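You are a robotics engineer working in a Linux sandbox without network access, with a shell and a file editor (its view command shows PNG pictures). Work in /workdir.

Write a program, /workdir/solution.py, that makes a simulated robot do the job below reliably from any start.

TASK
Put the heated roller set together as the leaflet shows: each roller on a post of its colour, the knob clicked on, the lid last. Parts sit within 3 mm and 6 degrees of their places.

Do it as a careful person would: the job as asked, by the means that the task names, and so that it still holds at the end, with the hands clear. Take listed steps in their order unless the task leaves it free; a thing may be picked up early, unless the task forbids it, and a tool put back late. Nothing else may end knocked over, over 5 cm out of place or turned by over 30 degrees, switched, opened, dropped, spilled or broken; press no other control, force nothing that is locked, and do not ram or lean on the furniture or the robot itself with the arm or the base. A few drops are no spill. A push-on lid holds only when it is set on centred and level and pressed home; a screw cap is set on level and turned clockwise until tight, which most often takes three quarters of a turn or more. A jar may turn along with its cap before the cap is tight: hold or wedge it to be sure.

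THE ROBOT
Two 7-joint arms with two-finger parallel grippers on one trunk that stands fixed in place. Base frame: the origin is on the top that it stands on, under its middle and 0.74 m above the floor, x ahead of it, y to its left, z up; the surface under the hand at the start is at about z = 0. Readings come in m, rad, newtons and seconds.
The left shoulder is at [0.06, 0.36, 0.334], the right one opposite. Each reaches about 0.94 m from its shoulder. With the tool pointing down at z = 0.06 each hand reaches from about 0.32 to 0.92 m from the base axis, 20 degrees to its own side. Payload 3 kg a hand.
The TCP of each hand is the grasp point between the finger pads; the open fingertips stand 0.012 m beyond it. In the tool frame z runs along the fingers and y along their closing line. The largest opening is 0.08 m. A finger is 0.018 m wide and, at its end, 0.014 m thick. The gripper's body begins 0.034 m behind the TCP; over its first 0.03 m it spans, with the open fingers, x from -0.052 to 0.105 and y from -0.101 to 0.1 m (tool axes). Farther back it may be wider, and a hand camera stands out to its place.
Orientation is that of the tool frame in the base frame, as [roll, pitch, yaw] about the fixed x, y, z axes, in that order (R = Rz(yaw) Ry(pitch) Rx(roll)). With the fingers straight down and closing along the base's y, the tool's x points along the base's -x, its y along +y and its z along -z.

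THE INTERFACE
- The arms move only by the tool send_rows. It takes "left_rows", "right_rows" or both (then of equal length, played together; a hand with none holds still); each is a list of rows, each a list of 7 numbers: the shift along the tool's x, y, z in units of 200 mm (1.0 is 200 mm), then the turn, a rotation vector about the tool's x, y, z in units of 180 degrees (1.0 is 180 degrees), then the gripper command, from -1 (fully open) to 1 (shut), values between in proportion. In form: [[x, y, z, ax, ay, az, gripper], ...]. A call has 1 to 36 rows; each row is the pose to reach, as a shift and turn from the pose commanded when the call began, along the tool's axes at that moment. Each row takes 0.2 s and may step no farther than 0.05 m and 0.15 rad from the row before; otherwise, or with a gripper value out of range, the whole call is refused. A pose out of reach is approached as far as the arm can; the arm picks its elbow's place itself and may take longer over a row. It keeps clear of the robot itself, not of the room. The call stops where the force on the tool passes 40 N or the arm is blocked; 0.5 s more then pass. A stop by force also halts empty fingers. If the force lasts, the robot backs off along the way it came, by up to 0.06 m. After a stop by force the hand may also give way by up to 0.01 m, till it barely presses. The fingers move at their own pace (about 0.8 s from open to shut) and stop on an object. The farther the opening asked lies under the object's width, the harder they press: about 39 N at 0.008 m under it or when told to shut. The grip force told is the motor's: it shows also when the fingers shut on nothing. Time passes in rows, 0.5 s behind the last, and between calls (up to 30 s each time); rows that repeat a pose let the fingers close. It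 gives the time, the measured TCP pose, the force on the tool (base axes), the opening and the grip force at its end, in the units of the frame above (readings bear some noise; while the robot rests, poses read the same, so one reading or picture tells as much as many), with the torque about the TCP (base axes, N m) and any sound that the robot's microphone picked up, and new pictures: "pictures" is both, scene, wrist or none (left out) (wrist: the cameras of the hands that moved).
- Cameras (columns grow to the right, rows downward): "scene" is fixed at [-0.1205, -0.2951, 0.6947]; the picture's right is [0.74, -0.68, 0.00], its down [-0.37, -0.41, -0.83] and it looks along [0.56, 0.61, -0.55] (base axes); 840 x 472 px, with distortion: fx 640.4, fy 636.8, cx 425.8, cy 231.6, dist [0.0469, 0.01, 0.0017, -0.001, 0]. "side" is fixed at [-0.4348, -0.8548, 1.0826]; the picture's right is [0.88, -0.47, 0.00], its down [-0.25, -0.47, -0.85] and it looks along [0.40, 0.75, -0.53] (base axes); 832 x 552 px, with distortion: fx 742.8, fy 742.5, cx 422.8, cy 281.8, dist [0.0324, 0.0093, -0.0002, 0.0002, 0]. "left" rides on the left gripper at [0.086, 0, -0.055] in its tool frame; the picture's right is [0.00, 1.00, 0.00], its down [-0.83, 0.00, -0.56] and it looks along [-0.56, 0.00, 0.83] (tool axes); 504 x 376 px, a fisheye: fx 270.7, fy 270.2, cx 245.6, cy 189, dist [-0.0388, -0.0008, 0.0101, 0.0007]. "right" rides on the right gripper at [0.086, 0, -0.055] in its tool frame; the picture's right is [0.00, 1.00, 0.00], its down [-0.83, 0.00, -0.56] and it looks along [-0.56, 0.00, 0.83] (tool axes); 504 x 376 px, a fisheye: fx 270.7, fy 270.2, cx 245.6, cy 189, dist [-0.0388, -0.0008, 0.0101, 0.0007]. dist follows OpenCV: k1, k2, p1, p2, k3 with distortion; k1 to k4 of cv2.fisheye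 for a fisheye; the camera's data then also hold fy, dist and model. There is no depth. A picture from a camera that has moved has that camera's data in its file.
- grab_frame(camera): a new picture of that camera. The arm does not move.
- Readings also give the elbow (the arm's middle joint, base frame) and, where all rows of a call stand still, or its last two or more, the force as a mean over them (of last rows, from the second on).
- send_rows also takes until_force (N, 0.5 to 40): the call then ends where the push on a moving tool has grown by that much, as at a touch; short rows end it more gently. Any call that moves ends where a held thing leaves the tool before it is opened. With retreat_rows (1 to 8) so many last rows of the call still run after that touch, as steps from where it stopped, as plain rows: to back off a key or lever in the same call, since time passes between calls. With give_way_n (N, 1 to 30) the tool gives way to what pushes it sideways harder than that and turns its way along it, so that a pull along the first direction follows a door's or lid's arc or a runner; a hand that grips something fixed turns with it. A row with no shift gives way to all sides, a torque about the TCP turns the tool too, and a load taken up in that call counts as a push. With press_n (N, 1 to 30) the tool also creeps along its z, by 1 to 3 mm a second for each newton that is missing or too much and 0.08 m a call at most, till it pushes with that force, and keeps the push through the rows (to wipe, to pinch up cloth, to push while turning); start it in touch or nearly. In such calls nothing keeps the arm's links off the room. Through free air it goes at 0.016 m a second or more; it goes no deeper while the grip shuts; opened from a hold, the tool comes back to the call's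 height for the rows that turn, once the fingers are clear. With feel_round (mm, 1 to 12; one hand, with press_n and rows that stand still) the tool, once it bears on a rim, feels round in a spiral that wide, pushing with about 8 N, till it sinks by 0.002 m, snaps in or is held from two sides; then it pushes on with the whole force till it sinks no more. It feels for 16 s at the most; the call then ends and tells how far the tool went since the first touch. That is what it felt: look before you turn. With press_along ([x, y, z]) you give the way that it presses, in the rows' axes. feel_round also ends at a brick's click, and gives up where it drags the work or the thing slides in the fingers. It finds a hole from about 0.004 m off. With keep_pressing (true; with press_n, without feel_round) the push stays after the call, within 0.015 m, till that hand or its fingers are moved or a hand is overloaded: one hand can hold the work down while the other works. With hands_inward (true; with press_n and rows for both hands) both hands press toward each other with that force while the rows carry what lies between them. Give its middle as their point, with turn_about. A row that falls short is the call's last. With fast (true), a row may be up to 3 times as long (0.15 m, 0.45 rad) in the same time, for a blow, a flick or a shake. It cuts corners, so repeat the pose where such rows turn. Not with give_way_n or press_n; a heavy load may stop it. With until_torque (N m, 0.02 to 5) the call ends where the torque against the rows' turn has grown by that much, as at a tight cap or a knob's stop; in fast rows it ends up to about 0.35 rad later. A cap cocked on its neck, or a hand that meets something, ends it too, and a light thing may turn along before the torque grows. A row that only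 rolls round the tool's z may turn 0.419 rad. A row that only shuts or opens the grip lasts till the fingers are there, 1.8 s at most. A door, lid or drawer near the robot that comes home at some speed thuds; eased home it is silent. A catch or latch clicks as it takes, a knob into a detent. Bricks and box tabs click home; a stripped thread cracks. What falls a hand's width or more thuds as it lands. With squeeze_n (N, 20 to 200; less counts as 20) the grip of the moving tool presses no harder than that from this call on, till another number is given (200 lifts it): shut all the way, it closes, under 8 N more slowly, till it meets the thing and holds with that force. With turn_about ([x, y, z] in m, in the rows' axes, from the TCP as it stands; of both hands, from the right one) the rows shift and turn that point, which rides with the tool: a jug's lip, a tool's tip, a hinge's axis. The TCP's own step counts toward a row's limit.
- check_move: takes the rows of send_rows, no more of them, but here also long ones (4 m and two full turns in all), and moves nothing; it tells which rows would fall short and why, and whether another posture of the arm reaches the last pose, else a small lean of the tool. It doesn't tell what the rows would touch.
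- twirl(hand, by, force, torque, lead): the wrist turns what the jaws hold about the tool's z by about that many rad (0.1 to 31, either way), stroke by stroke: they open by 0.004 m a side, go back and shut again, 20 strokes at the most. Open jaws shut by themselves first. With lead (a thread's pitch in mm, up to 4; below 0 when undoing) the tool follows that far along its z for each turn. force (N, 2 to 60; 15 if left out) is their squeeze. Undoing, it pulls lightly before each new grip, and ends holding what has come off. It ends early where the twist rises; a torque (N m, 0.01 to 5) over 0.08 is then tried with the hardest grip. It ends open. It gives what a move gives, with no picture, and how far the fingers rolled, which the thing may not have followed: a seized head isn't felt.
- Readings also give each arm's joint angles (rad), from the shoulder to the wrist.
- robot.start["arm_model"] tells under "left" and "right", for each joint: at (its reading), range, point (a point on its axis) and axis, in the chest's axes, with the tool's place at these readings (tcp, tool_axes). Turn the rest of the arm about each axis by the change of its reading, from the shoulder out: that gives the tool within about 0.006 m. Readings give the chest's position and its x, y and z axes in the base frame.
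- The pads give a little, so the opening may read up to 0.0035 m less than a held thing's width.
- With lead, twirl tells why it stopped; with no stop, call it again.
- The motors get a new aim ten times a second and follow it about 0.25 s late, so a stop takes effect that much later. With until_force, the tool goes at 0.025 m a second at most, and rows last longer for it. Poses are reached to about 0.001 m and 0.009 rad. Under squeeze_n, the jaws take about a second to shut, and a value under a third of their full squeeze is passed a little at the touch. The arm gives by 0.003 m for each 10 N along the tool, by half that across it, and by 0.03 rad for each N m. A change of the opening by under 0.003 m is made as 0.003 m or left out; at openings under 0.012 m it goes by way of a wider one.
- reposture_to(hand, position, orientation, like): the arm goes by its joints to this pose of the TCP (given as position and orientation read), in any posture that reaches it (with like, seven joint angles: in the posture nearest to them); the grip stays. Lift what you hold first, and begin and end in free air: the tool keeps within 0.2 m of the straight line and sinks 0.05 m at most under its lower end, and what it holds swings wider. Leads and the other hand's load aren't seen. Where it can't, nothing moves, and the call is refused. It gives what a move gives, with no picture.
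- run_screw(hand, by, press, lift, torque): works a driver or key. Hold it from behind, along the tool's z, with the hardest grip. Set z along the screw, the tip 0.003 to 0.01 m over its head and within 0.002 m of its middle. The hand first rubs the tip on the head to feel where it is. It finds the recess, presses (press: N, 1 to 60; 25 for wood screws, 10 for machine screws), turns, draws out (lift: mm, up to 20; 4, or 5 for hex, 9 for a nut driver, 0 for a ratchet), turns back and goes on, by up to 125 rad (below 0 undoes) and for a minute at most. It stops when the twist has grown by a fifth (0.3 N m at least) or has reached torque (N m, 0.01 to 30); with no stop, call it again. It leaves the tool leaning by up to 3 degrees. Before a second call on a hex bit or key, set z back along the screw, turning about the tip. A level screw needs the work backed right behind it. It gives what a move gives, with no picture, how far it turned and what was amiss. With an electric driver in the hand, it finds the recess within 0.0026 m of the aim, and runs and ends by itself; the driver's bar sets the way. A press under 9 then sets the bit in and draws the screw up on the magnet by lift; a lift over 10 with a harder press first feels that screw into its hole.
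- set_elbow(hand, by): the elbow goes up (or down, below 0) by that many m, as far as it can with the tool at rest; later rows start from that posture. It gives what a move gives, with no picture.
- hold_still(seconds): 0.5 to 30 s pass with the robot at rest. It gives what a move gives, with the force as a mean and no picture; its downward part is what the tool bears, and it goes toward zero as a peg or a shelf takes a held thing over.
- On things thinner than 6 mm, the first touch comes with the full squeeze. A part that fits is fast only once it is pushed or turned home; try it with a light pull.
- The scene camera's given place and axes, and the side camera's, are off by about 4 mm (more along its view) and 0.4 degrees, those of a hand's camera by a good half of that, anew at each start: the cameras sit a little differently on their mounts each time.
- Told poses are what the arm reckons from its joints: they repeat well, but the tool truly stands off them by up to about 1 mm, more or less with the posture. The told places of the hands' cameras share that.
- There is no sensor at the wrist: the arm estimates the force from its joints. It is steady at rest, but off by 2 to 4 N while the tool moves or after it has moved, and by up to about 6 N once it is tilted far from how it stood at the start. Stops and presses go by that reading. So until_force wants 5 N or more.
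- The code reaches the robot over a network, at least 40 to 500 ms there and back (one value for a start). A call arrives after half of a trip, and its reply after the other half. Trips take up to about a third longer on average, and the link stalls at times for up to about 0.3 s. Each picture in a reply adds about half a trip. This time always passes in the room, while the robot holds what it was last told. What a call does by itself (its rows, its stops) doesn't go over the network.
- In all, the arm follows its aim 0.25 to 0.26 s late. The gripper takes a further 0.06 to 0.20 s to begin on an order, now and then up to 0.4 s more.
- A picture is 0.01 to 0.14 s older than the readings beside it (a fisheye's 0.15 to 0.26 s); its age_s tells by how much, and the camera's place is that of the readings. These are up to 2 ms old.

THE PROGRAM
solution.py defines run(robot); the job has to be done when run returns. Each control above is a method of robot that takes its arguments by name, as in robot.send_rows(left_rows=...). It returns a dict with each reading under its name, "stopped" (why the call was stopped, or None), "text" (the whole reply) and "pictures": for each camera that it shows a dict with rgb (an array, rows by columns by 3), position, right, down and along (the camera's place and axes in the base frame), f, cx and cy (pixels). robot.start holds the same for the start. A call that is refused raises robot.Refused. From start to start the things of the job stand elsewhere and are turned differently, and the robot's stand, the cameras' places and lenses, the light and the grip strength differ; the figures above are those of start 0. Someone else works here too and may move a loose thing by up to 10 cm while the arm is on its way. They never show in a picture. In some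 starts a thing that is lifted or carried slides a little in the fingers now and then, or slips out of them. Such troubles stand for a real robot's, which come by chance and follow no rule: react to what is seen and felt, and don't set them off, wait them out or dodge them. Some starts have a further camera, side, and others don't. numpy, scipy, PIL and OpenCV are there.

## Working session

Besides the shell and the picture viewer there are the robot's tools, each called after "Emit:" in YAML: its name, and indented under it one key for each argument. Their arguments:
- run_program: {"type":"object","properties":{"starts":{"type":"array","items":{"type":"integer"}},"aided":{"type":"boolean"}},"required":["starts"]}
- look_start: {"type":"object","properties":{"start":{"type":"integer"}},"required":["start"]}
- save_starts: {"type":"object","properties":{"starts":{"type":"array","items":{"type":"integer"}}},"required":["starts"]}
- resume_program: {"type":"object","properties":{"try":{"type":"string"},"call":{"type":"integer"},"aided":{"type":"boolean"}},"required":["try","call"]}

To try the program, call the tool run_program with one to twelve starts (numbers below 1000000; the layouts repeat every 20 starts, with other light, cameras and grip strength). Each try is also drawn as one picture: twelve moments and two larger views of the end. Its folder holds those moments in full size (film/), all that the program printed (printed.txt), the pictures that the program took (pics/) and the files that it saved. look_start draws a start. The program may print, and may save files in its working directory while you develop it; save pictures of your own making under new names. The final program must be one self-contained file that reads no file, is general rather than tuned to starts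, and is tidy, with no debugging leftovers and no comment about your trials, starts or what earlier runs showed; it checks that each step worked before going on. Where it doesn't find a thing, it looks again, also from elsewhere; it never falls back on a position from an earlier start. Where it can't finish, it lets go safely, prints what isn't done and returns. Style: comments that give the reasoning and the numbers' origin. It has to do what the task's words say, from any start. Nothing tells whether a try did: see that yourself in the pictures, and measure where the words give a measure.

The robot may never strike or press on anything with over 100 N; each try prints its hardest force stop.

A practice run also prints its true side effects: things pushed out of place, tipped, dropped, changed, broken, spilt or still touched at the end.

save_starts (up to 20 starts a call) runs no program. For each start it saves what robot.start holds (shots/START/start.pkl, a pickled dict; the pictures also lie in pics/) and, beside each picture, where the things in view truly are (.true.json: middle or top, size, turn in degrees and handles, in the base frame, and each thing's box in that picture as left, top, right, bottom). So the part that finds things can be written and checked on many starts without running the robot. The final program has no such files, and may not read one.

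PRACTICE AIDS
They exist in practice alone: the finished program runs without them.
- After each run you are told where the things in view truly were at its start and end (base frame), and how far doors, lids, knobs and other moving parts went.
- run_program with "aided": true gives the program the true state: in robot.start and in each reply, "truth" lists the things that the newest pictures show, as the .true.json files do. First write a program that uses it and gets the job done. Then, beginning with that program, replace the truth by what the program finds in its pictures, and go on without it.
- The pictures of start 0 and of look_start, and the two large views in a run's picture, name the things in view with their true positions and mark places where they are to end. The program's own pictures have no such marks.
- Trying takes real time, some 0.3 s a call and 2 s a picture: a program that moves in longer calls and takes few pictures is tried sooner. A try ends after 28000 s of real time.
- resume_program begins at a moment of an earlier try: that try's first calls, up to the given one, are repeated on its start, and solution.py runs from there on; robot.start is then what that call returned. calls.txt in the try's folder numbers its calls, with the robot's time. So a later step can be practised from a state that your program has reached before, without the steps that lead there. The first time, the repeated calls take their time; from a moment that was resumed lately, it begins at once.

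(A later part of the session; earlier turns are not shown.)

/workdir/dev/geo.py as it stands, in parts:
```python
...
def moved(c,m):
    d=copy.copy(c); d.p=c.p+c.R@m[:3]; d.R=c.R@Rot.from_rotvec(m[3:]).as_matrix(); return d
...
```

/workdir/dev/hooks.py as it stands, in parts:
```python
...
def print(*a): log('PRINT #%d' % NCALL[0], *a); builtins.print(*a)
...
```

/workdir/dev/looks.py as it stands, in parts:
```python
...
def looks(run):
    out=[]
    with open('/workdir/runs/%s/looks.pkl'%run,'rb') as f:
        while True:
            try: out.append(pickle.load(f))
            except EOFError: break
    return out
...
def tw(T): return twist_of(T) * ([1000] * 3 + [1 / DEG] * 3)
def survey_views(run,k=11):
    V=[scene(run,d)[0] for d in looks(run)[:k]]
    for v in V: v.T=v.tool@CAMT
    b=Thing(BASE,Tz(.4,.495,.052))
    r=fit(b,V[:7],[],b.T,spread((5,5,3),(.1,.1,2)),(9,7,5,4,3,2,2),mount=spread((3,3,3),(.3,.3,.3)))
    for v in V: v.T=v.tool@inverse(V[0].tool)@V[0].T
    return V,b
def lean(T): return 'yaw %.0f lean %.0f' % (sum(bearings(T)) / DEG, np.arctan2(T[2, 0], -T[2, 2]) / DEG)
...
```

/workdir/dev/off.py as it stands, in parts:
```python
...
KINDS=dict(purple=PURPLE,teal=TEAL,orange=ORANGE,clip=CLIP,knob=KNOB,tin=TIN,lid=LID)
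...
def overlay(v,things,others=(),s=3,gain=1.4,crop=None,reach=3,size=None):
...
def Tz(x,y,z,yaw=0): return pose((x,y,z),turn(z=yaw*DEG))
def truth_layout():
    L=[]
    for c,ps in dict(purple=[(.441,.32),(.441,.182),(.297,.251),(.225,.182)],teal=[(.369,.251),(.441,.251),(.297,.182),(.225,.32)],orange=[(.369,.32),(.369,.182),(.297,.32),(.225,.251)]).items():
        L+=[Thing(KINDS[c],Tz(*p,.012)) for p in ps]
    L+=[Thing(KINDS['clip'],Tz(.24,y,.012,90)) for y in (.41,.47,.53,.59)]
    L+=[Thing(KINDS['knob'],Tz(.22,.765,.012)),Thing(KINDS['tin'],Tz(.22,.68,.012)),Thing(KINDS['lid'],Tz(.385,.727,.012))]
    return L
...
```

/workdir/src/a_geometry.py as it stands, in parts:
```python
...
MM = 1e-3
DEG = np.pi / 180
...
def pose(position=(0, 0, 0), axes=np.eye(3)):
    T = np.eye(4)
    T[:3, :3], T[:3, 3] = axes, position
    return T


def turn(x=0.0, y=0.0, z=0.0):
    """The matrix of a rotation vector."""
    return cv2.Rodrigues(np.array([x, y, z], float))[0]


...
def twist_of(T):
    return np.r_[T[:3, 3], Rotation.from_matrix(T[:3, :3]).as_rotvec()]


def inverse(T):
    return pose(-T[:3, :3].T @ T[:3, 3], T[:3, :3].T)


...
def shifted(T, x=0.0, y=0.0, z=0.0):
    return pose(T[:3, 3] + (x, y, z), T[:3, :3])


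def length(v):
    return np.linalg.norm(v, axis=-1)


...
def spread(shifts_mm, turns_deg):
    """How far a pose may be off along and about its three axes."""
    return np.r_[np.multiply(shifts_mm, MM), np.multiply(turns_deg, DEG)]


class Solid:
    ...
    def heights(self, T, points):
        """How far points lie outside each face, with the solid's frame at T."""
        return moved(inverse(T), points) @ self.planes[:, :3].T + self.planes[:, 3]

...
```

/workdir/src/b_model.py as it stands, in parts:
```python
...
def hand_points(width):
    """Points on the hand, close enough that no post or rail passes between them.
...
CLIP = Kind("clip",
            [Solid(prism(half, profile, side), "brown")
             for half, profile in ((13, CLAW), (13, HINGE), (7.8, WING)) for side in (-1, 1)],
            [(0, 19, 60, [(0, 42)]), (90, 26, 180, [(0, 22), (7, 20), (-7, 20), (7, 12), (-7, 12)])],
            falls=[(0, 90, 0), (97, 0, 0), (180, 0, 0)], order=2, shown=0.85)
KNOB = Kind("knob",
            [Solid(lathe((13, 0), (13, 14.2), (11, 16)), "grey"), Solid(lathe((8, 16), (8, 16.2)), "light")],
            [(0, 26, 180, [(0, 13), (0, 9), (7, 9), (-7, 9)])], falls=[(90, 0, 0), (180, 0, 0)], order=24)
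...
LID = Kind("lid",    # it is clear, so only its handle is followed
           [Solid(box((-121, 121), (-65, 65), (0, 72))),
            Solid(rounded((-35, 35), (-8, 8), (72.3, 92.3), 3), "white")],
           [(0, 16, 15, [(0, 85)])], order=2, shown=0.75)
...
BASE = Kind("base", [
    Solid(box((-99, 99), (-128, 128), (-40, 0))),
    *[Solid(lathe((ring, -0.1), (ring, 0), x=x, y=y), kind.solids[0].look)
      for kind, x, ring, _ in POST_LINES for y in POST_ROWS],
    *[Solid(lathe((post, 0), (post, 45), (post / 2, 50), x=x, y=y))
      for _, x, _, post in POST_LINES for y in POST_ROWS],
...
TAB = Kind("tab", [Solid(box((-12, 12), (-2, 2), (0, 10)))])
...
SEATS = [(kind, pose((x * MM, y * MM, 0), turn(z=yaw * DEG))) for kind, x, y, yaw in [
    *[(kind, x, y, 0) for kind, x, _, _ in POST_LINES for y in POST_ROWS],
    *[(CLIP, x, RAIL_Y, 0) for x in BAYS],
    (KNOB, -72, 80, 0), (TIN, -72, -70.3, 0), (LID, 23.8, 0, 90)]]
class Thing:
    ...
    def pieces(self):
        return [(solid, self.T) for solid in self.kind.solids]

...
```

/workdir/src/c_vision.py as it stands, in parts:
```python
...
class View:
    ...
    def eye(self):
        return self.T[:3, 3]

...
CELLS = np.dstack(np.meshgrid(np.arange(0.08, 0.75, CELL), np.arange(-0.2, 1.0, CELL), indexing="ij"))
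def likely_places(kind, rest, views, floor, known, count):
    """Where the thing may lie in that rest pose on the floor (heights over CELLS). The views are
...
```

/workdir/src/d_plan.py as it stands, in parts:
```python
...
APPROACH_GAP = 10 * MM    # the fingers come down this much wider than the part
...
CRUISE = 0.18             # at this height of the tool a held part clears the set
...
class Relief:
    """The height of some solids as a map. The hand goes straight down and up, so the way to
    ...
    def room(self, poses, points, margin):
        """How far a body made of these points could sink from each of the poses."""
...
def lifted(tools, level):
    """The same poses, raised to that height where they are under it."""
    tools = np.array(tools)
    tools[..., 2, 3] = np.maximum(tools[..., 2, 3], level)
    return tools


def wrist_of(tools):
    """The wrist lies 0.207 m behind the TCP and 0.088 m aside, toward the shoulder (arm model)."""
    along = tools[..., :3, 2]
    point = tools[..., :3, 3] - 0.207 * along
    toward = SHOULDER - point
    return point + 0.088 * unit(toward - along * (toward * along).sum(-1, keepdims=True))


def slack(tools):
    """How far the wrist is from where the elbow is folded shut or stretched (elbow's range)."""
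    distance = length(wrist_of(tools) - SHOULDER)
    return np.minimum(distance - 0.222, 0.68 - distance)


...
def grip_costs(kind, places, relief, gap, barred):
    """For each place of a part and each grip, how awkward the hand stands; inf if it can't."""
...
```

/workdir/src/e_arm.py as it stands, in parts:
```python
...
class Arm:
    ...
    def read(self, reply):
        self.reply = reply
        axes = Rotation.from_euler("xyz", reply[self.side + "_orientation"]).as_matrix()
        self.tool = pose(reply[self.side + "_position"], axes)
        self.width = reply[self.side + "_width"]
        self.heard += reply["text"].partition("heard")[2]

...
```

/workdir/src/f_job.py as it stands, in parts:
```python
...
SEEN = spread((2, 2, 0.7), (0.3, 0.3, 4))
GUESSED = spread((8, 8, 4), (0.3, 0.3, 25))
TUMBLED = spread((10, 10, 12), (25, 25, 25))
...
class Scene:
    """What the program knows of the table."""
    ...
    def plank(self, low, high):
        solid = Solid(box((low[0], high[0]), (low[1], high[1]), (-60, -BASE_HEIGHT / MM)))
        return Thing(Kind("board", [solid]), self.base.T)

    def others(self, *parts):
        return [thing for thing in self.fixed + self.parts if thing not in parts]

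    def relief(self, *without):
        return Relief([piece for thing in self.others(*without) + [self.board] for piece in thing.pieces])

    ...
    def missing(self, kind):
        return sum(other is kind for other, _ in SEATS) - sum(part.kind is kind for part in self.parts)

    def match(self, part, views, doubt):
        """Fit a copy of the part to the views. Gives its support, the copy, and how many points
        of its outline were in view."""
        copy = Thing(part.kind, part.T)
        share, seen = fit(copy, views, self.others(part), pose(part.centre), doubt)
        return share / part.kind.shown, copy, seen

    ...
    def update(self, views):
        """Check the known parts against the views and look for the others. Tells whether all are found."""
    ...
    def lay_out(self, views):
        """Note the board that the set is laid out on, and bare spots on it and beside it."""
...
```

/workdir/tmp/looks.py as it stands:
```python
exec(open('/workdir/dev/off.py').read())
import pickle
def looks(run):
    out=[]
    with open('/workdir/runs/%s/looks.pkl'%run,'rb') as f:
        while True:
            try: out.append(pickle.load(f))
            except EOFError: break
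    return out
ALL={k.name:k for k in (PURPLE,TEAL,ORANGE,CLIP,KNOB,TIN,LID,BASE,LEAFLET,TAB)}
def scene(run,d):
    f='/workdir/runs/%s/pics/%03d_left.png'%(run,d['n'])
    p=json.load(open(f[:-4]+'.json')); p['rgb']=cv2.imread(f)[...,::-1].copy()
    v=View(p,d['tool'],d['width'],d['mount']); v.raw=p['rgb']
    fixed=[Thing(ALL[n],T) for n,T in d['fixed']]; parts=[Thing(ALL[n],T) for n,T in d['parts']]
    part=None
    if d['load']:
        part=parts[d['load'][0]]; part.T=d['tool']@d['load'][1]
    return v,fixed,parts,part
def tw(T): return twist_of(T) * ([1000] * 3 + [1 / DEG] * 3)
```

Emit:
run_program:
  starts: [1,5,7,12,14,17]

```text
start 1: the program ran to its end; ended at 103 s after 52 calls; force stops 0; side effects: none; picture: runs/017_start1/film.png
truly, at the start (base frame, m): large heated roller middle [0.225, 0.182, 0.043], turned -90.0 degrees; large heated roller middle [0.297, 0.251, 0.043], turned -90.0 degrees; large heated roller middle [0.441, 0.32, 0.043], turned -90.0 degrees; large heated roller middle [0.441, 0.182, 0.043], turned -90.0 degrees; medium heated roller middle [0.225, 0.32, 0.043], turned -90.0 degrees; medium heated roller middle [0.297, 0.182, 0.043], turned -90.0 degrees; medium heated roller middle [0.369, 0.251, 0.043], turned -90.0 degrees; medium heated roller middle [0.441, 0.251, 0.043], turned -90.0 degrees; small heated roller middle [0.225, 0.251, 0.043], turned -90.0 degrees; small heated roller middle [0.297, 0.32, 0.043], turned -90.0 degrees; small heated roller middle [0.369, 0.32, 0.043], turned -90.0 degrees; small heated roller middle [0.369, 0.182, 0.043], turned -90.0 degrees; claw clip middle [0.24, 0.59, 0.035], turned -90.0 degrees; claw clip middle [0.24, 0.53, 0.035], turned -90.0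 degrees; claw clip middle [0.24, 0.47, 0.035], turned -90.0 degrees; claw clip middle [0.24, 0.41, 0.035], turned -90.0 degrees
truly, at the end (base frame, m): large heated roller middle [0.225, 0.182, 0.043], turned -90.0 degrees; large heated roller middle [0.297, 0.251, 0.043], turned -90.0 degrees; large heated roller middle [0.441, 0.32, 0.043], turned -90.0 degrees; large heated roller middle [0.441, 0.182, 0.043], turned -90.0 degrees; medium heated roller middle [0.225, 0.32, 0.043], turned -90.0 degrees; medium heated roller middle [0.297, 0.182, 0.043], turned -90.0 degrees; medium heated roller middle [0.369, 0.251, 0.043], turned -90.0 degrees; medium heated roller middle [0.441, 0.251, 0.043], turned -90.0 degrees; small heated roller middle [0.225, 0.251, 0.043], turned -90.0 degrees; small heated roller middle [0.297, 0.32, 0.043], turned -90.0 degrees; small heated roller middle [0.369, 0.32, 0.043], turned -90.0 degrees; small heated roller middle [0.369, 0.182, 0.043], turned -90.0 degrees; claw clip middle [0.24, 0.59, 0.035], turned -90.0 degrees; claw clip middle [0.24, 0.53, 0.035], turned -90.0 degrees; claw clip middle [0.24, 0.47, 0.035], turned -90.0 degrees; claw clip middle [0.24, 0.41, 0.035], turned -90.0 degrees
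Not done: purple roller, purple roller, purple roller, purple roller, teal roller, teal roller, teal roller, teal roller, orange roller, orange roller, orange roller, orange roller, clip, clip, clip, clip, knob, tin, lid

start 5: the program ran to its end; ended at 105 s after 52 calls; force stops 0; side effects: none; picture: runs/017_start5/film.png
truly, at the start (base frame, m): large heated roller middle [0.225, 0.182, 0.043], turned -90.0 degrees; large heated roller middle [0.297, 0.251, 0.043], turned -90.0 degrees; large heated roller middle [0.441, 0.32, 0.043], turned -90.0 degrees; large heated roller middle [0.441, 0.182, 0.043], turned -90.0 degrees; medium heated roller middle [0.225, 0.32, 0.043], turned -90.0 degrees; medium heated roller middle [0.297, 0.182, 0.043], turned -90.0 degrees; medium heated roller middle [0.369, 0.251, 0.043], turned -90.0 degrees; medium heated roller middle [0.441, 0.251, 0.043], turned -90.0 degrees; small heated roller middle [0.225, 0.251, 0.043], turned -90.0 degrees; small heated roller middle [0.297, 0.32, 0.043], turned -90.0 degrees; small heated roller middle [0.369, 0.32, 0.043], turned -90.0 degrees; small heated roller middle [0.369, 0.182, 0.043], turned -90.0 degrees; claw clip middle [0.24, 0.59, 0.035], turned -90.0 degrees; claw clip middle [0.24, 0.53, 0.035], turned -90.0 degrees; claw clip middle [0.24, 0.47, 0.035], turned -90.0 degrees; claw clip middle [0.24, 0.41, 0.035], turned -90.0 degrees
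truly, at the end (base frame, m): large heated roller middle [0.225, 0.182, 0.043], turned -90.0 degrees; large heated roller middle [0.297, 0.251, 0.043], turned -90.0 degrees; large heated roller middle [0.441, 0.32, 0.043], turned -90.0 degrees; large heated roller middle [0.441, 0.182, 0.043], turned -90.0 degrees; medium heated roller middle [0.225, 0.32, 0.043], turned -90.0 degrees; medium heated roller middle [0.297, 0.182, 0.043], turned -90.0 degrees; medium heated roller middle [0.369, 0.251, 0.043], turned -90.0 degrees; medium heated roller middle [0.441, 0.251, 0.043], turned -90.0 degrees; small heated roller middle [0.225, 0.251, 0.043], turned -90.0 degrees; small heated roller middle [0.297, 0.32, 0.043], turned -90.0 degrees; small heated roller middle [0.369, 0.32, 0.043], turned -90.0 degrees; small heated roller middle [0.369, 0.182, 0.043], turned -90.0 degrees; claw clip middle [0.24, 0.59, 0.035], turned -90.0 degrees; claw clip middle [0.24, 0.53, 0.035], turned -90.0 degrees; claw clip middle [0.24, 0.47, 0.035], turned -90.0 degrees; claw clip middle [0.24, 0.41, 0.035], turned -90.0 degrees
Not done: purple roller, purple roller, purple roller, purple roller, teal roller, teal roller, teal roller, teal roller, orange roller, orange roller, orange roller, orange roller, clip, clip, clip, clip, knob, tin, lid

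start 7: the program ran to its end; ended at 114 s after 52 calls; force stops 0; side effects: none; picture: runs/017_start7/film.png
truly, at the start (base frame, m): large heated roller middle [0.225, 0.182, 0.043], turned -90.0 degrees; large heated roller middle [0.297, 0.251, 0.043], turned -90.0 degrees; large heated roller middle [0.441, 0.32, 0.043], turned -90.0 degrees; large heated roller middle [0.441, 0.182, 0.043], turned -90.0 degrees; medium heated roller middle [0.225, 0.32, 0.043], turned -90.0 degrees; medium heated roller middle [0.297, 0.182, 0.043], turned -90.0 degrees; medium heated roller middle [0.369, 0.251, 0.043], turned -90.0 degrees; medium heated roller middle [0.441, 0.251, 0.043], turned -90.0 degrees; small heated roller middle [0.225, 0.251, 0.043], turned -90.0 degrees; small heated roller middle [0.297, 0.32, 0.043], turned -90.0 degrees; small heated roller middle [0.369, 0.32, 0.043], turned -90.0 degrees; small heated roller middle [0.369, 0.182, 0.043], turned -90.0 degrees; claw clip middle [0.24, 0.59, 0.035], turned -90.0 degrees; claw clip middle [0.24, 0.53, 0.035], turned -90.0 degrees; claw clip middle [0.24, 0.47, 0.035], turned -90.0 degrees; claw clip middle [0.24, 0.41, 0.035], turned -90.0 degrees
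truly, at the end (base frame, m): large heated roller middle [0.225, 0.182, 0.043], turned -90.0 degrees; large heated roller middle [0.297, 0.251, 0.043], turned -90.0 degrees; large heated roller middle [0.441, 0.32, 0.043], turned -90.0 degrees; large heated roller middle [0.441, 0.182, 0.043], turned -90.0 degrees; medium heated roller middle [0.225, 0.32, 0.043], turned -90.0 degrees; medium heated roller middle [0.297, 0.182, 0.043], turned -90.0 degrees; medium heated roller middle [0.369, 0.251, 0.043], turned -90.0 degrees; medium heated roller middle [0.441, 0.251, 0.043], turned -90.0 degrees; small heated roller middle [0.225, 0.251, 0.043], turned -90.0 degrees; small heated roller middle [0.297, 0.32, 0.043], turned -90.0 degrees; small heated roller middle [0.369, 0.32, 0.043], turned -90.0 degrees; small heated roller middle [0.369, 0.182, 0.043], turned -90.0 degrees; claw clip middle [0.24, 0.59, 0.035], turned -90.0 degrees; claw clip middle [0.24, 0.53, 0.035], turned -90.0 degrees; claw clip middle [0.24, 0.47, 0.035], turned -90.0 degrees; claw clip middle [0.24, 0.41, 0.035], turned -90.0 degrees
Not done: purple roller, purple roller, purple roller, purple roller, teal roller, teal roller, teal roller, teal roller, orange roller, orange roller, orange roller, orange roller, clip, clip, clip, clip, knob, tin, lid

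start 12: the program ran to its end; ended at 114 s after 52 calls; force stops 0; side effects: none; picture: runs/017_start12/film.png
truly, at the start (base frame, m): large heated roller middle [0.225, 0.182, 0.043], turned -90.0 degrees; large heated roller middle [0.297, 0.251, 0.043], turned -90.0 degrees; large heated roller middle [0.441, 0.32, 0.043], turned -90.0 degrees; large heated roller middle [0.441, 0.182, 0.043], turned -90.0 degrees; medium heated roller middle [0.225, 0.32, 0.043], turned -90.0 degrees; medium heated roller middle [0.297, 0.182, 0.043], turned -90.0 degrees; medium heated roller middle [0.369, 0.251, 0.043], turned -90.0 degrees; medium heated roller middle [0.441, 0.251, 0.043], turned -90.0 degrees; small heated roller middle [0.225, 0.251, 0.043], turned -90.0 degrees; small heated roller middle [0.297, 0.32, 0.043], turned -90.0 degrees; small heated roller middle [0.369, 0.32, 0.043], turned -90.0 degrees; small heated roller middle [0.369, 0.182, 0.043], turned -90.0 degrees; claw clip middle [0.24, 0.59, 0.035], turned -90.0 degrees; claw clip middle [0.24, 0.53, 0.035], turned -90.0 degrees; claw clip middle [0.24, 0.47, 0.035], turned -90.0 degrees; claw clip middle [0.24, 0.41, 0.035], turned -90.0 degrees
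truly, at the end (base frame, m): large heated roller middle [0.225, 0.182, 0.043], turned -90.0 degrees; large heated roller middle [0.297, 0.251, 0.043], turned -90.0 degrees; large heated roller middle [0.441, 0.32, 0.043], turned -90.0 degrees; large heated roller middle [0.441, 0.182, 0.043], turned -90.0 degrees; medium heated roller middle [0.225, 0.32, 0.043], turned -90.0 degrees; medium heated roller middle [0.297, 0.182, 0.043], turned -90.0 degrees; medium heated roller middle [0.369, 0.251, 0.043], turned -90.0 degrees; medium heated roller middle [0.441, 0.251, 0.043], turned -90.0 degrees; small heated roller middle [0.225, 0.251, 0.043], turned -90.0 degrees; small heated roller middle [0.297, 0.32, 0.043], turned -90.0 degrees; small heated roller middle [0.369, 0.32, 0.043], turned -90.0 degrees; small heated roller middle [0.369, 0.182, 0.043], turned -90.0 degrees; claw clip middle [0.24, 0.59, 0.035], turned -90.0 degrees; claw clip middle [0.24, 0.53, 0.035], turned -90.0 degrees; claw clip middle [0.24, 0.47, 0.035], turned -90.0 degrees; claw clip middle [0.24, 0.41, 0.035], turned -90.0 degrees
Not done: purple roller, purple roller, purple roller, purple roller, teal roller, teal roller, teal roller, teal roller, orange roller, orange roller, orange roller, orange roller, clip, clip, clip, clip, knob, tin, lid

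start 14: the program ran to its end; ended at 107 s after 52 calls; force stops 0; side effects: none; picture: runs/017_start14/film.png
truly, at the start (base frame, m): large heated roller middle [0.225, 0.182, 0.043], turned -90.0 degrees; large heated roller middle [0.297, 0.251, 0.043], turned -90.0 degrees; large heated roller middle [0.441, 0.32, 0.043], turned -90.0 degrees; large heated roller middle [0.441, 0.182, 0.043], turned -90.0 degrees; medium heated roller middle [0.225, 0.32, 0.043], turned -90.0 degrees; medium heated roller middle [0.297, 0.182, 0.043], turned -90.0 degrees; medium heated roller middle [0.369, 0.251, 0.043], turned -90.0 degrees; medium heated roller middle [0.441, 0.251, 0.043], turned -90.0 degrees; small heated roller middle [0.225, 0.251, 0.043], turned -90.0 degrees; small heated roller middle [0.297, 0.32, 0.043], turned -90.0 degrees; small heated roller middle [0.369, 0.32, 0.043], turned -90.0 degrees; small heated roller middle [0.369, 0.182, 0.043], turned -90.0 degrees; claw clip middle [0.24, 0.59, 0.035], turned -90.0 degrees; claw clip middle [0.24, 0.53, 0.035], turned -90.0 degrees; claw clip middle [0.24, 0.47, 0.035], turned -90.0 degrees; claw clip middle [0.24, 0.41, 0.035], turned -90.0 degrees
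truly, at the end (base frame, m): large heated roller middle [0.225, 0.182, 0.043], turned -90.0 degrees; large heated roller middle [0.297, 0.251, 0.043], turned -90.0 degrees; large heated roller middle [0.441, 0.32, 0.043], turned -90.0 degrees; large heated roller middle [0.441, 0.182, 0.043], turned -90.0 degrees; medium heated roller middle [0.225, 0.32, 0.043], turned -90.0 degrees; medium heated roller middle [0.297, 0.182, 0.043], turned -90.0 degrees; medium heated roller middle [0.369, 0.251, 0.043], turned -90.0 degrees; medium heated roller middle [0.441, 0.251, 0.043], turned -90.0 degrees; small heated roller middle [0.225, 0.251, 0.043], turned -90.0 degrees; small heated roller middle [0.297, 0.32, 0.043], turned -90.0 degrees; small heated roller middle [0.369, 0.32, 0.043], turned -90.0 degrees; small heated roller middle [0.369, 0.182, 0.043], turned -90.0 degrees; claw clip middle [0.24, 0.59, 0.035], turned -90.0 degrees; claw clip middle [0.24, 0.53, 0.035], turned -90.0 degrees; claw clip middle [0.24, 0.47, 0.035], turned -90.0 degrees; claw clip middle [0.24, 0.41, 0.035], turned -90.0 degrees
Not done: purple roller, purple roller, purple roller, purple roller, teal roller, teal roller, teal roller, teal roller, orange roller, orange roller, orange roller, orange roller, clip, clip, clip, clip, knob, tin, lid

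start 17: the program ran to its end; ended at 115 s after 52 calls; force stops 0; side effects: none; picture: runs/017_start17/film.png
truly, at the start (base frame, m): large heated roller middle [0.225, 0.182, 0.043], turned -90.0 degrees; large heated roller middle [0.297, 0.251, 0.043], turned -90.0 degrees; large heated roller middle [0.441, 0.32, 0.043], turned -90.0 degrees; large heated roller middle [0.441, 0.182, 0.043], turned -90.0 degrees; medium heated roller middle [0.225, 0.32, 0.043], turned -90.0 degrees; medium heated roller middle [0.297, 0.182, 0.043], turned -90.0 degrees; medium heated roller middle [0.369, 0.251, 0.043], turned -90.0 degrees; medium heated roller middle [0.441, 0.251, 0.043], turned -90.0 degrees; small heated roller middle [0.225, 0.251, 0.043], turned -90.0 degrees; small heated roller middle [0.297, 0.32, 0.043], turned -90.0 degrees; small heated roller middle [0.369, 0.32, 0.043], turned -90.0 degrees; small heated roller middle [0.369, 0.182, 0.043], turned -90.0 degrees; claw clip middle [0.24, 0.59, 0.035], turned -90.0 degrees; claw clip middle [0.24, 0.53, 0.035], turned -90.0 degrees; claw clip middle [0.24, 0.47, 0.035], turned -90.0 degrees; claw clip middle [0.24, 0.41, 0.035], turned -90.0 degrees
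truly, at the end (base frame, m): large heated roller middle [0.225, 0.182, 0.043], turned -90.0 degrees; large heated roller middle [0.297, 0.251, 0.043], turned -90.0 degrees; large heated roller middle [0.441, 0.32, 0.043], turned -90.0 degrees; large heated roller middle [0.441, 0.182, 0.043], turned -90.0 degrees; medium heated roller middle [0.225, 0.32, 0.043], turned -90.0 degrees; medium heated roller middle [0.297, 0.182, 0.043], turned -90.0 degrees; medium heated roller middle [0.369, 0.251, 0.043], turned -90.0 degrees; medium heated roller middle [0.441, 0.251, 0.043], turned -90.0 degrees; small heated roller middle [0.225, 0.251, 0.043], turned -90.0 degrees; small heated roller middle [0.297, 0.32, 0.043], turned -90.0 degrees; small heated roller middle [0.369, 0.32, 0.043], turned -90.0 degrees; small heated roller middle [0.369, 0.182, 0.043], turned -90.0 degrees; claw clip middle [0.24, 0.59, 0.035], turned -90.0 degrees; claw clip middle [0.24, 0.53, 0.035], turned -90.0 degrees; claw clip middle [0.24, 0.47, 0.035], turned -90.0 degrees; claw clip middle [0.24, 0.41, 0.035], turned -90.0 degrees
Not done: purple roller, purple roller, purple roller, purple roller, teal roller, teal roller, teal roller, teal roller, orange roller, orange roller, orange roller, orange roller, clip, clip, clip, clip, knob, tin, lid
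```

```bash
cd /workdir && tail -qn1 runs/017_*/log.txt && grep -h BASE runs/017_*/log.txt; cat > tmp/t_lid.py <<'E'
exec(open('/workdir/dev/looks.py').read())
ims=[]
for run in sorted(os.path.basename(r) for r in glob.glob('runs/017_*')):
    V,b=survey_views(run,16)
    L=truth_layout(); sc=Scene(b); sc.parts=L[:-1]
    for k in (7,11,16):
        out=[]
        for d in (GUESSED,TUMBLED):
            s,p,n=sc.match(L[-1],V[:k],d); s,p,n=sc.match(p,V[:k],d)
            out.append('%.2f %d %s %s'%(s,n,(moved(p.T,np.array([0,0,.082]))*1000).round(1),tw(p.T)[3:].round()))
        print(run,k,*out,' per view',[ '%.2f/%d'%sc.match(L[-1],[v],SEEN)[::2] for v in V[:k] if k==16 and sc.match(L[-1],[v],SEEN)[2]])
    if run in('017_start1','017_start5','017_start7'):
        for i in (0,1,3,6,7,10,11):
            ims.append(overlay(V[i],L[-1:],L[:-1],s=3,crop=[.385,.727,.094],size=130))
cv2.imwrite('tmp/a.png',np.vstack([np.hstack(ims[k:k+7]) for k in (0,7,14)]))
E
python3 tmp/t_lid.py
```

```text
END calls 52 cpu 6 real 76
END calls 52 cpu 6 real 78
END calls 52 cpu 6 real 78
END calls 52 cpu 6 real 80
END calls 52 cpu 6 real 77
END calls 52 cpu 6 real 81
BASE [400.2 494.8  53.1  -0.   -0.   -0.1] mount [ 0.1  1.2 -2.6  0.1  0.2 -0.1]
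BASE [400.5 494.6  53.   -0.1  -0.   -0.2] mount [ 0.4  1.3 -2.6 -0.1 -0.   0.3]
BASE [400.  494.6  53.5  -0.2  -0.   -0. ] mount [ 1.5  0.3 -0.9  0.  -0.1 -0.1]
BASE [399.4 494.4  53.3  -0.1  -0.1  -0.1] mount [-0.5 -1.1 -0.8  0.1  0.2 -0. ]
BASE [399.9 495.   52.6  -0.1  -0.1   0. ] mount [-0.5  0.4  1.3 -0.   0.2 -0.1]
BASE [399.9 495.5  52.9   0.   -0.    0.1] mount [ 0.5  1.2 -1.7 -0.1  0.1  0.1]
017_start1 7 0.76 104 [385.6 734.9  89.3] [0. 0. 7.] 1.10 99 [385.6 734.1  90.5] [28.  4.  4.]  per view []
017_start1 11 0.95 218 [385.4 726.9  95.8] [0. 0. 0.] 0.92 217 [385.2 726.9  96.6] [5. 2. 0.]  per view []
017_start1 16 0.97 289 [385.7 727.4  94.1] [0. 0. 0.] 1.01 286 [385.5 727.   95.1] [4. 2. 1.]  per view ['0.56/26', '1.00/32', '0.87/46', '1.20/62', '0.75/53', '1.27/68']
017_start12 7 0.85 94 [385.9 729.2  95. ] [0. 0. 5.] 1.04 95 [386.4 733.1  91.6] [25.  4.  4.]  per view []
017_start12 11 0.86 215 [385.9 727.1  94.8] [-0.  0. -0.] 0.87 214 [385.9 727.1  95.1] [0. 1. 0.]  per view []
017_start12 16 0.99 284 [386.  727.1  94.7] [0. 0. 0.] 1.01 283 [385.8 726.8  95.2] [2. 2. 1.]  per view ['0.80/25', '0.96/32', '0.79/42', '1.31/62', '0.73/53', '1.33/68']
017_start14 7 0.79 94 [385.3 737.9  87.6] [ 0. -0. -1.] 0.65 78 [385.1 734.8  96.6] [28. -3. 13.]  per view []
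017_start14 11 0.92 218 [385.3 726.6  95.4] [ 0.  0. -0.] 0.94 216 [385.1 726.5  95.7] [4. 2. 0.]  per view []
017_start14 16 0.98 287 [385.3 726.6  95.2] [0. 0. 0.] 1.02 283 [385.2 726.4  95.7] [3. 3. 1.]  per view ['0.61/24', '0.96/32', '0.81/43', '1.20/62', '0.78/53', '1.31/69']
017_start17 7 0.90 99 [384.8 725.7  95.9] [ 0.  0. -0.] 0.95 98 [384.6 725.7  96.3] [6. 4. 2.]  per view []
017_start17 11 0.97 217 [384.8 726.2  95.2] [ 0.  0. -0.] 1.01 214 [384.7 726.1  95.6] [1. 2. 0.]  per view []
017_start17 16 1.06 285 [384.8 726.1  95. ] [0. 0. 0.] 1.09 283 [384.6 725.8  95.6] [3. 3. 1.]  per view ['1.04/23', '1.20/29', '0.71/47', '1.33/62', '0.78/53', '1.33/68']
017_start5 7 0.88 91 [384.4 726.   96.9] [0. 0. 0.] 0.89 91 [384.3 726.5  96.1] [3. 4. 2.]  per view []
017_start5 11 0.97 209 [384.6 726.8  94.9] [0. 0. 0.] 1.03 208 [384.3 726.5  95.8] [3. 3. 1.]  per view []
017_start5 16 1.06 278 [384.7 727.   94.5] [0. 0. 0.] 1.11 276 [384.3 726.6  95.7] [4. 3. 1.]  per view ['1.22/24', '0.97/29', '0.79/39', '1.33/63', '0.96/53', '1.33/68']
017_start7 7 0.88 100 [384.3 726.7  96.3] [-0.  0. -0.] 1.12 98 [384.3 730.3  94. ] [-29.   3.  11.]  per view []
017_start7 11 0.96 217 [384.3 727.5  95. ] [-0.  0. -1.] 0.95 216 [384.2 727.4  95.2] [-0.  2.  0.]  per view []
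017_start7 16 0.98 287 [384.5 727.5  94.6] [ 0.  0. -0.] 1.04 285 [384.3 727.2  95.4] [2. 3. 1.]  per view ['0.94/27', '1.08/32', '0.74/43', '1.27/62', '0.78/53', '1.29/68']
```

View /workdir/tmp/a.png

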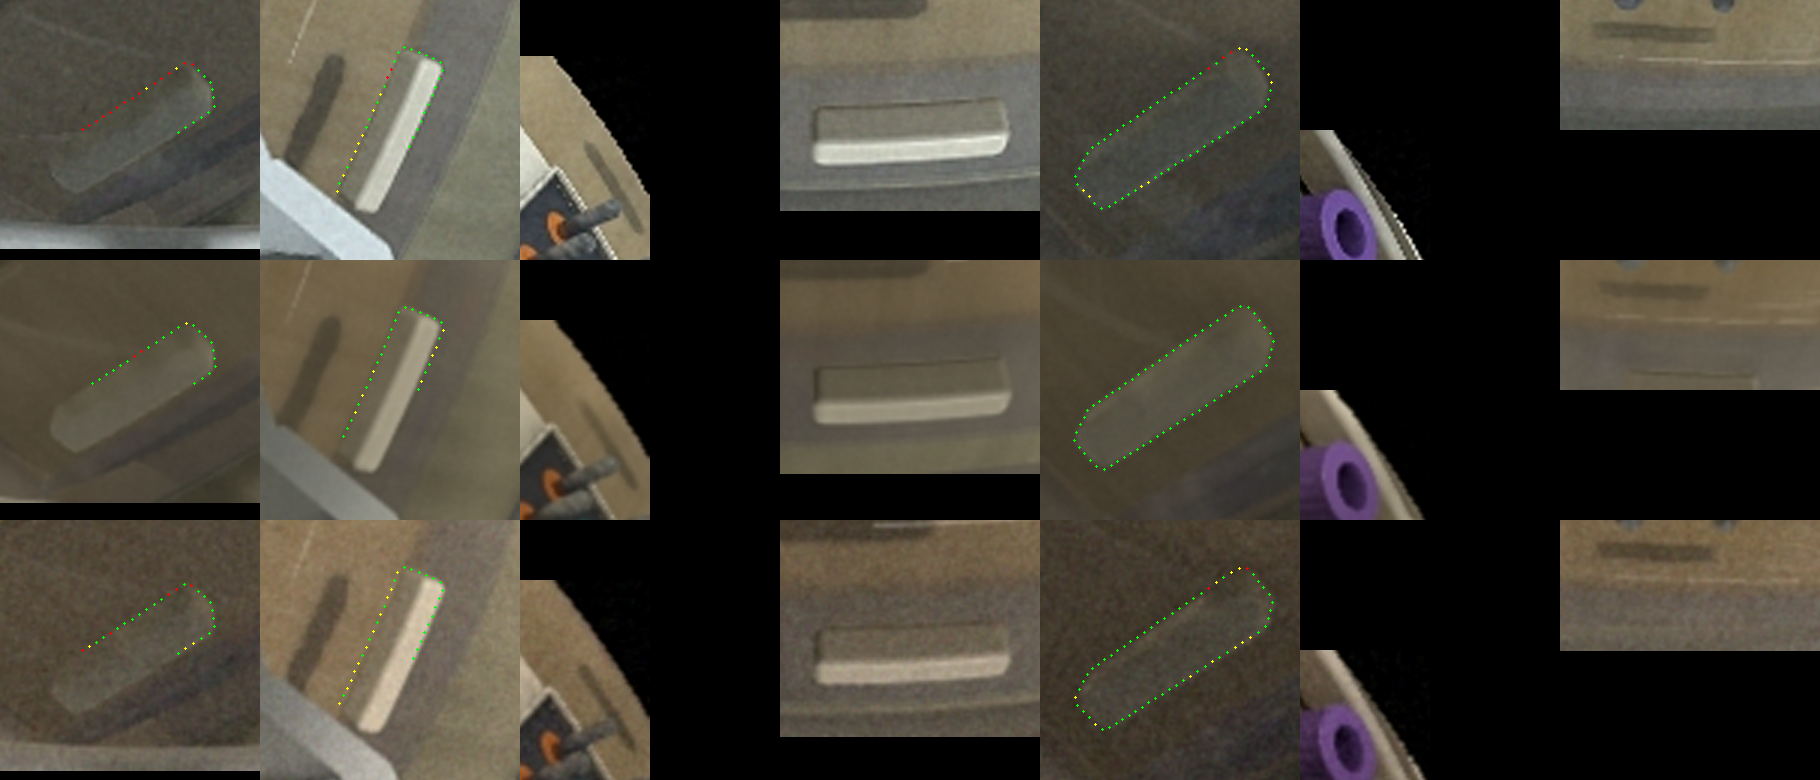

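```bash
cd /workdir && cat > tmp/t_det.py <<'E'
exec(open('/workdir/dev/looks.py').read())
L=truth_layout()
def report(sc):
    out=[]
    for p in sc.parts:
        q=min((q for q in L if q.kind is p.kind),key=lambda q:length(q.centre-p.centre))
        off=min((twist_of(inverse(q.T)@p.T@w) for w in p.kind.twins),key=lambda v:length(v[3:]))
        e=length(q.centre-p.centre)*1000; a=length(off[3:5] if p.kind.round else off[3:])/DEG
        if e>2.5 or a>4: out.append('%s off %.1f mm %.0f deg %s'%(p.kind.name,e,a,(p.centre*1000).round()))
    return out,[k.name for k in KINDS.values() if sc.missing(k)]
for run in sys.argv[1:]:
    V,b=survey_views(run)
    sc=Scene(b); t=time.time(); ok=sc.update(V); t=time.time()-t
    print(run,ok,'%.0fs'%t,*report(sc)); sc.lay_out(V)
    t=time.time(); ok=sc.update(V[:4]); t=time.time()-t
    print('   again',ok,'%.0fs'%t,*report(sc),flush=True)
E
(OMP_NUM_THREADS=1 python3 tmp/t_det.py 017_start1 017_start5 017_start7 > tmp/a.txt &  OMP_NUM_THREADS=1 python3 tmp/t_det.py 017_start12 017_start14 017_start17 > tmp/b.txt; wait); cat tmp/a.txt tmp/b.txt
```

```text
017_start1 True 16s ['lid off 25.6 mm 25 deg [384. 737.  82.]'] []
   again True 1s ['lid off 25.6 mm 25 deg [386. 737.  81.]'] []
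017_start5 True 23s [] []
   again True 1s [] []
017_start7 True 38s ['lid off 26.0 mm 26 deg [384. 738.  82.]'] []
   again True 1s ['lid off 26.2 mm 26 deg [385. 738.  82.]'] []
017_start12 True 51s ['lid off 971.2 mm 63 deg [ 115. -206.   64.]', 'clip off 2.9 mm 5 deg [241. 531.  33.]', 'clip off 2.7 mm 2 deg [241. 470.  33.]', 'clip off 3.9 mm 10 deg [243. 590.  34.]'] []
   again True 1s ['lid off 971.2 mm 63 deg [ 115. -206.   64.]', 'clip off 2.6 mm 5 deg [241. 531.  33.]', 'clip off 4.0 mm 10 deg [244. 590.  34.]'] []
017_start14 True 46s ['lid off 370.3 mm 44 deg [128. 460.  60.]', 'clip off 3.1 mm 7 deg [243. 589.  34.]', 'clip off 2.8 mm 3 deg [241. 470.  33.]', 'clip off 2.1 mm 6 deg [241. 530.  34.]', 'knob off 3.1 mm 0 deg [221. 764.  23.]'] []
   again True 1s ['lid off 370.4 mm 45 deg [128. 460.  60.]', 'clip off 2.6 mm 3 deg [241. 470.  33.]', 'clip off 2.9 mm 1 deg [237. 409.  36.]', 'clip off 1.9 mm 5 deg [241. 530.  34.]', 'knob off 3.0 mm 0 deg [221. 764.  23.]'] []
017_start17 True 37s ['knob off 2.5 mm 0 deg [220. 764.  22.]'] []
   again True 2s ['clip off 1.1 mm 4 deg [241. 530.  35.]', 'knob off 2.6 mm 0 deg [220. 764.  22.]'] []
```

```bash
cd /workdir && cat > tmp/t_clip.py <<'E'
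exec(open('/workdir/dev/looks.py').read())
L=truth_layout(); b=Thing(BASE,Tz(.4,.495,.052)); sc=Scene(b); sc.parts=L
sc.board=sc.plank((-210,-355),(110,310)); sc.fixed+=[Thing(TAB,p.T) for p in L if p.kind is CLIP]
clips=[p for p in L if p.kind is CLIP]
for p,(k,s) in zip(L[:12]+clips[:0:-1],SEATS): p.T=b.T@s
p=clips[0]; T0=p.T
rel=sc.relief(p)
for dz in (0,-.003):
  for dx in (0,.002,-.002):
    c=grip_costs(CLIP,[shifted(T0,dx,0,dz)],rel,APPROACH_GAP,[])[0]+CLIP.costs
    print(dx,dz,np.isfinite(c).sum(),[(round(c[i],1),lean(T0@CLIP.grips[i]),int(CLIP.widths[i]*1000)) for i in np.argsort(c)[:3]])
tools=T0@CLIP.grips
for i,T in enumerate(tools):
    if CLIP.costs[i] in (0,3) and T[2,2]<-.3:
        r=np.min([slack(lifted(T, l)) for l in np.linspace(0, CRUISE, 7)])
        if r>-.02: print(int(CLIP.widths[i]*1000),lean(T),'slack %.0f wrist %.0f'%(r*1000,wrist_of(T)[2]*1000),'room',[round(rel.room([T],hand_points(CLIP.widths[i]+.01),m*MM)[0]*1000) for m in (1.5,4.5)])
E
python3 tmp/t_clip.py
```

```text
0 0 1 [(np.float64(16.9), 'yaw 90 lean 55', 19), (np.float64(inf), 'yaw 0 lean 130', 26), (np.float64(inf), 'yaw -0 lean 130', 26)]
0.002 0 1 [(np.float64(16.8), 'yaw 90 lean 55', 19), (np.float64(inf), 'yaw 0 lean 130', 26), (np.float64(inf), 'yaw -0 lean 130', 26)]
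-0.002 0 1 [(np.float64(17.0), 'yaw 90 lean 55', 19), (np.float64(inf), 'yaw 0 lean 130', 26), (np.float64(inf), 'yaw -0 lean 130', 26)]
0 -0.003 0 [(np.float64(inf), 'yaw 90 lean -60', 19), (np.float64(inf), 'yaw 90 lean -60', 19), (np.float64(inf), 'yaw 90 lean -60', 19)]
0.002 -0.003 0 [(np.float64(inf), 'yaw 90 lean -60', 19), (np.float64(inf), 'yaw 90 lean -60', 19), (np.float64(inf), 'yaw 90 lean -60', 19)]
-0.002 -0.003 0 [(np.float64(inf), 'yaw 90 lean -60', 19), (np.float64(inf), 'yaw 90 lean -60', 19), (np.float64(inf), 'yaw 90 lean -60', 19)]
19 yaw 90 lean 50 slack -14 wrist 244 room [-3, -3]
19 yaw 90 lean 55 slack -1 wrist 234 room [-6, -6]
19 yaw 90 lean 60 slack 11 wrist 223 room [-10, -10]
19 yaw -90 lean -60 slack 11 wrist 223 room [-28, -31]
19 yaw -90 lean -55 slack -1 wrist 234 room [-19, -21]
19 yaw -90 lean -50 slack -14 wrist 244 room [-9, -19]
26 yaw -180 lean -70 slack 128 wrist 188 room [-108, -112]
26 yaw -180 lean -65 slack 115 wrist 202 room [-96, -104]
26 yaw -180 lean -60 slack 99 wrist 215 room [-96, -96]
26 yaw -180 lean -55 slack 83 wrist 226 room [-79, -87]
26 yaw -180 lean -50 slack 66 wrist 236 room [-77, -80]
26 yaw -180 lean -45 slack 48 wrist 245 room [-67, -69]
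26 yaw -180 lean -40 slack 30 wrist 252 room [-49, -58]
26 yaw -180 lean -35 slack 11 wrist 257 room [-38, -58]
26 yaw -180 lean -30 slack -9 wrist 260 room [-28, -47]
26 yaw -0 lean 30 slack -9 wrist 260 room [-11, -11]
26 yaw -0 lean 35 slack 11 wrist 257 room [-17, -17]
26 yaw 0 lean 40 slack 30 wrist 252 room [-24, -24]
26 yaw 0 lean 45 slack 48 wrist 245 room [-30, -30]
26 yaw -0 lean 50 slack 66 wrist 236 room [-37, -37]
26 yaw -0 lean 55 slack 83 wrist 226 room [-43, -43]
26 yaw -0 lean 60 slack 99 wrist 215 room [-54, -54]
26 yaw -0 lean 65 slack 115 wrist 202 room [-66, -66]
26 yaw -0 lean 70 slack 128 wrist 188 room [-79, -79]
```

```bash
cd /workdir && cat > tmp/t_lid2.py <<'E'
exec(open('/workdir/dev/looks.py').read())
G=spread((8,8,.15),(.3,.3,25))
for run in sys.argv[1:]:
    V,b=survey_views(run)
    L=truth_layout(); sc=Scene(b); sc.parts=[p for p in L if p.kind not in (LID,CLIP,KNOB)]
    floor = Relief([sc.board.pieces[0], sc.base.pieces[0]]).heights(CELLS)
    print(run)
    for place in likely_places(LID,np.eye(4),V,floor,sc.others(),8):
        res=[]
        for yaw in (0,45,90,135):
            s,p,n=sc.match(Thing(LID,place@pose(axes=turn(z=yaw*DEG))),V,G); s2,p2,n2=sc.match(p,V,G)
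            res.append('%.2f>%.2f/%d %s'%(s,s2,n2,(p2.centre*1000).round()[:2]))
        print('  ',(place[:2,3]*1000).round(),round(tw(place)[5]),*res)
E
(OMP_NUM_THREADS=1 python3 tmp/t_lid2.py 017_start1 017_start7 > tmp/a.txt &  OMP_NUM_THREADS=1 python3 tmp/t_lid2.py 017_start12 017_start14 > tmp/b.txt; wait); cat tmp/a.txt tmp/b.txt; cat dev/kin.py | head -30
```

```text
017_start1
   [296. -17.] 126 0.52>0.45/83 [293. -21.] 0.29>0.43/83 [301. -26.] 0.21>0.25/102 [288. -20.] 0.25>0.26/78 [290. -27.]
   [266. -38.] 115 0.36>0.65/103 [270. -36.] 0.45>0.64/104 [268. -34.] 0.24>0.26/101 [257. -45.] 0.28>0.29/98 [275. -30.]
   [ 275. -110.] 43 0.45>0.43/56 [ 276. -111.] 0.22>0.30/58 [ 259. -120.] 0.25>0.22/43 [ 289. -120.] 0.51>0.45/68 [ 284. -102.]
   [386. 736.] 4 0.44>0.44/192 [385. 737.] 0.39>0.44/194 [385. 736.] 0.05>0.06/200 [387. 728.] 0.44>0.43/203 [385. 736.]
   [158.  49.] 18 0.27>0.27/139 [161.  48.] 0.20>0.19/128 [165.  52.] 0.32>0.32/124 [150.  48.] 0.21>0.22/138 [161.  48.]
   [134. -32.] 108 0.38>0.40/104 [131. -33.] 0.31>0.41/105 [129. -33.] 0.16>0.16/91 [137. -38.] 0.26>0.28/104 [138. -22.]
   [140. -59.] 97 0.47>0.49/96 [137. -68.] 0.49>0.49/96 [137. -68.] 0.28>0.34/102 [132. -40.] 0.13>0.43/97 [135. -61.]
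   [347. 520.] 0 0.21>0.19/606 [347. 522.] 0.18>0.18/624 [350. 518.] 0.20>0.20/622 [346. 518.] 0.14>0.12/611 [346. 521.]
017_start7
   [269. -44.] 115 0.48>0.48/106 [265. -36.] 0.44>0.43/100 [273. -39.] 0.31>0.44/100 [259. -50.] 0.22>0.26/99 [269. -42.]
   [560. 697.] 7 0.73>0.74/29 [563. 698.] 0.33>0.31/48 [562. 697.] 0.31>0.36/48 [561. 697.] 0.22>0.33/48 [560. 689.]
   [575. 700.] 7 0.67>0.67/20 [571. 699.] 0.31>0.34/47 [565. 697.] 0.20>0.33/12 [576. 697.] 0.07>0.44/18 [576. 702.]
   [386. 736.] 4 0.80>0.95/218 [384. 727.] 0.29>0.34/186 [385. 737.] 0.21>0.15/191 [386. 734.] 0.47>0.44/198 [384. 738.]
   [305. -23.] 122 0.42>0.43/83 [303. -26.] 0.30>0.28/86 [308. -29.] 0.16>0.15/107 [316. -22.] 0.27>0.26/83 [305. -19.]
   [233. -80.] 79 0.43>0.45/88 [238. -81.] 0.49>0.53/93 [249. -77.] 0.27>0.25/100 [240. -85.] 0.33>0.30/98 [222. -75.]
   [ 131. -200.] 90 0.28>0.75/34 [ 143. -202.] 0.75>0.71/34 [ 144. -202.] 0.77>0.79/27 [ 129. -193.] 0.00>0.85/11 [ 119. -208.]
   [611. 703.] 4 0.00>0.00/0 [611. 703.] 0.00>0.00/0 [611. 703.] 0.00>0.00/0 [611. 703.] 0.00>0.00/0 [611. 703.]
017_start12
   [296. -17.] 133 0.53>0.53/85 [294. -20.] 0.33>0.50/91 [293. -19.] 0.29>0.29/97 [288. -24.] 0.28>0.36/96 [289. -11.]
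   [269. -44.] 115 0.44>0.49/101 [270. -38.] 0.33>0.33/98 [269. -49.] 0.17>0.17/102 [271. -36.] 0.35>0.33/97 [275. -31.]
   [620. 688.] 0 0.00>0.00/0 [620. 688.] 0.00>0.00/0 [620. 688.] 0.00>0.00/0 [620. 688.] 0.00>0.00/0 [620. 688.]
   [386. 736.] 4 0.44>0.47/190 [385. 738.] 0.39>0.48/190 [385. 738.] 0.08>0.10/201 [385. 733.] 0.41>0.42/200 [386. 735.]
   [ 128. -200.] 90 0.48>0.67/36 [ 146. -206.] 0.77>0.77/33 [ 139. -200.] 0.77>0.79/27 [ 127. -193.] 0.67>1.33/10 [ 110. -212.]
   [575. 688.] 4 0.63>0.67/20 [571. 687.] 0.11>0.11/47 [564. 697.] 0.00>0.00/17 [575. 688.] 0.21>0.08/34 [569. 693.]
   [554. 685.] 7 0.60>0.69/25 [550. 686.] 0.17>0.20/59 [550. 673.] 0.25>0.23/57 [556. 676.] 0.23>0.27/59 [548. 677.]
   [344. 520.] 0 0.20>0.20/601 [346. 522.] 0.20>0.21/622 [349. 519.] 0.16>0.17/618 [346. 521.] 0.14>0.16/596 [343. 519.]
017_start14
   [299. -17.] 133 0.57>0.53/81 [301. -28.] 0.36>0.50/83 [305. -27.] 0.13>0.31/98 [283. -18.] 0.41>0.52/80 [296. -27.]
   [269. -41.] 115 0.44>0.46/95 [270. -44.] 0.34>0.55/104 [270. -35.] 0.26>0.27/103 [258. -42.] 0.23>0.32/99 [279. -21.]
   [ 275. -107.] 36 0.52>0.55/56 [ 275. -110.] 0.44>0.43/59 [ 266. -108.] 0.30>0.27/45 [ 289. -119.] 0.41>0.46/61 [ 284. -101.]
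   [386. 736.] 4 0.49>0.48/189 [385. 737.] 0.46>0.48/189 [385. 737.] 0.17>0.32/186 [386. 739.] 0.39>0.40/200 [385. 735.]
   [161.  55.] 11 0.27>0.29/141 [164.  50.] 0.27>0.24/112 [156.  65.] 0.30>0.28/127 [151.  49.] 0.23>0.23/140 [162.  50.]
   [ 131. -200.] 90 0.56>0.63/38 [ 150. -203.] 0.78>0.75/34 [ 143. -197.] 0.78>0.69/31 [ 133. -191.] 0.00>1.22/12 [ 112. -208.]
   [128. 466.] 140 0.93>0.91/35 [128. 460.] 0.19>0.82/34 [123. 465.] 0.00>0.00/45 [128. 466.] 0.77>0.90/34 [128. 460.]
   [326. 430.] 94 0.29>0.28/422 [323. 430.] 0.18>0.22/443 [325. 429.] 0.26>0.25/453 [325. 429.] 0.16>0.20/423 [327. 425.]
import numpy as np, pickle
from scipy.spatial.transform import Rotation as Rot
def rod(a,t):
    K=np.array([[0,-a[2],a[1]],[a[2],0,-a[0]],[-a[1],a[0],0]]); return np.eye(3)+np.sin(t)*K+(1-np.cos(t))*K@K
class Kin:
    def __init__(s,start,hand):
        m=start['arm_model'][hand]; c=np.array(start['chest position']); A=np.array(start['chest axes']).T
        s.q0=np.array(m['at']); s.lo,s.hi=np.array(m['range']).T
        s.pts=np.array(m['point'])@A.T+c; s.ax=np.array(m['axis'])@A.T; s.ax/=np.linalg.norm(s.ax,axis=1)[:,None]
        s.tcp=A@np.array(m['tcp'])+c; s.R0=Rot.from_matrix(A@np.array(m['tool_axes']).T).as_matrix()
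    def fk(s,q):
        R=np.eye(3); t=np.zeros(3); P=[];X=[]
        for i in range(7):
            P.append(R@s.pts[i]+t); X.append(R@s.ax[i])
            Ri=rod(s.ax[i],q[i]-s.q0[i]); t=t+R@(s.pts[i]-Ri@s.pts[i]); R=R@Ri
        return R@s.tcp+t,R@s.R0,np.array(P),np.array(X)
    def ik(s,p,R,q,margin=0.03,it=80):
        q=np.array(q,float); lo,hi=s.lo+margin,s.hi-margin
        for _ in range(it):
            pc,Rc,P,X=s.fk(q)
            e=np.r_[p-pc,0.3*Rot.from_matrix(R@Rc.T).as_rotvec()]
            if np.linalg.norm(e)<2e-4: return q
            J=np.vstack([np.cross(X,pc-P).T,0.3*X.T]); free=np.ones(7,bool)
            for _ in range(3):
                Jf=J*free; dq=Jf.T@np.linalg.solve(Jf@Jf.T+1e-4*np.eye(6),e)
                bad=((q>=hi)&(dq>0))|((q<=lo)&(dq<0))
                if not bad.any(): break
                free&=~bad
            dq*=min(1,0.3/max(np.abs(dq).max(),1e-9)); q=np.clip(q+dq,lo,hi)
        return None
```

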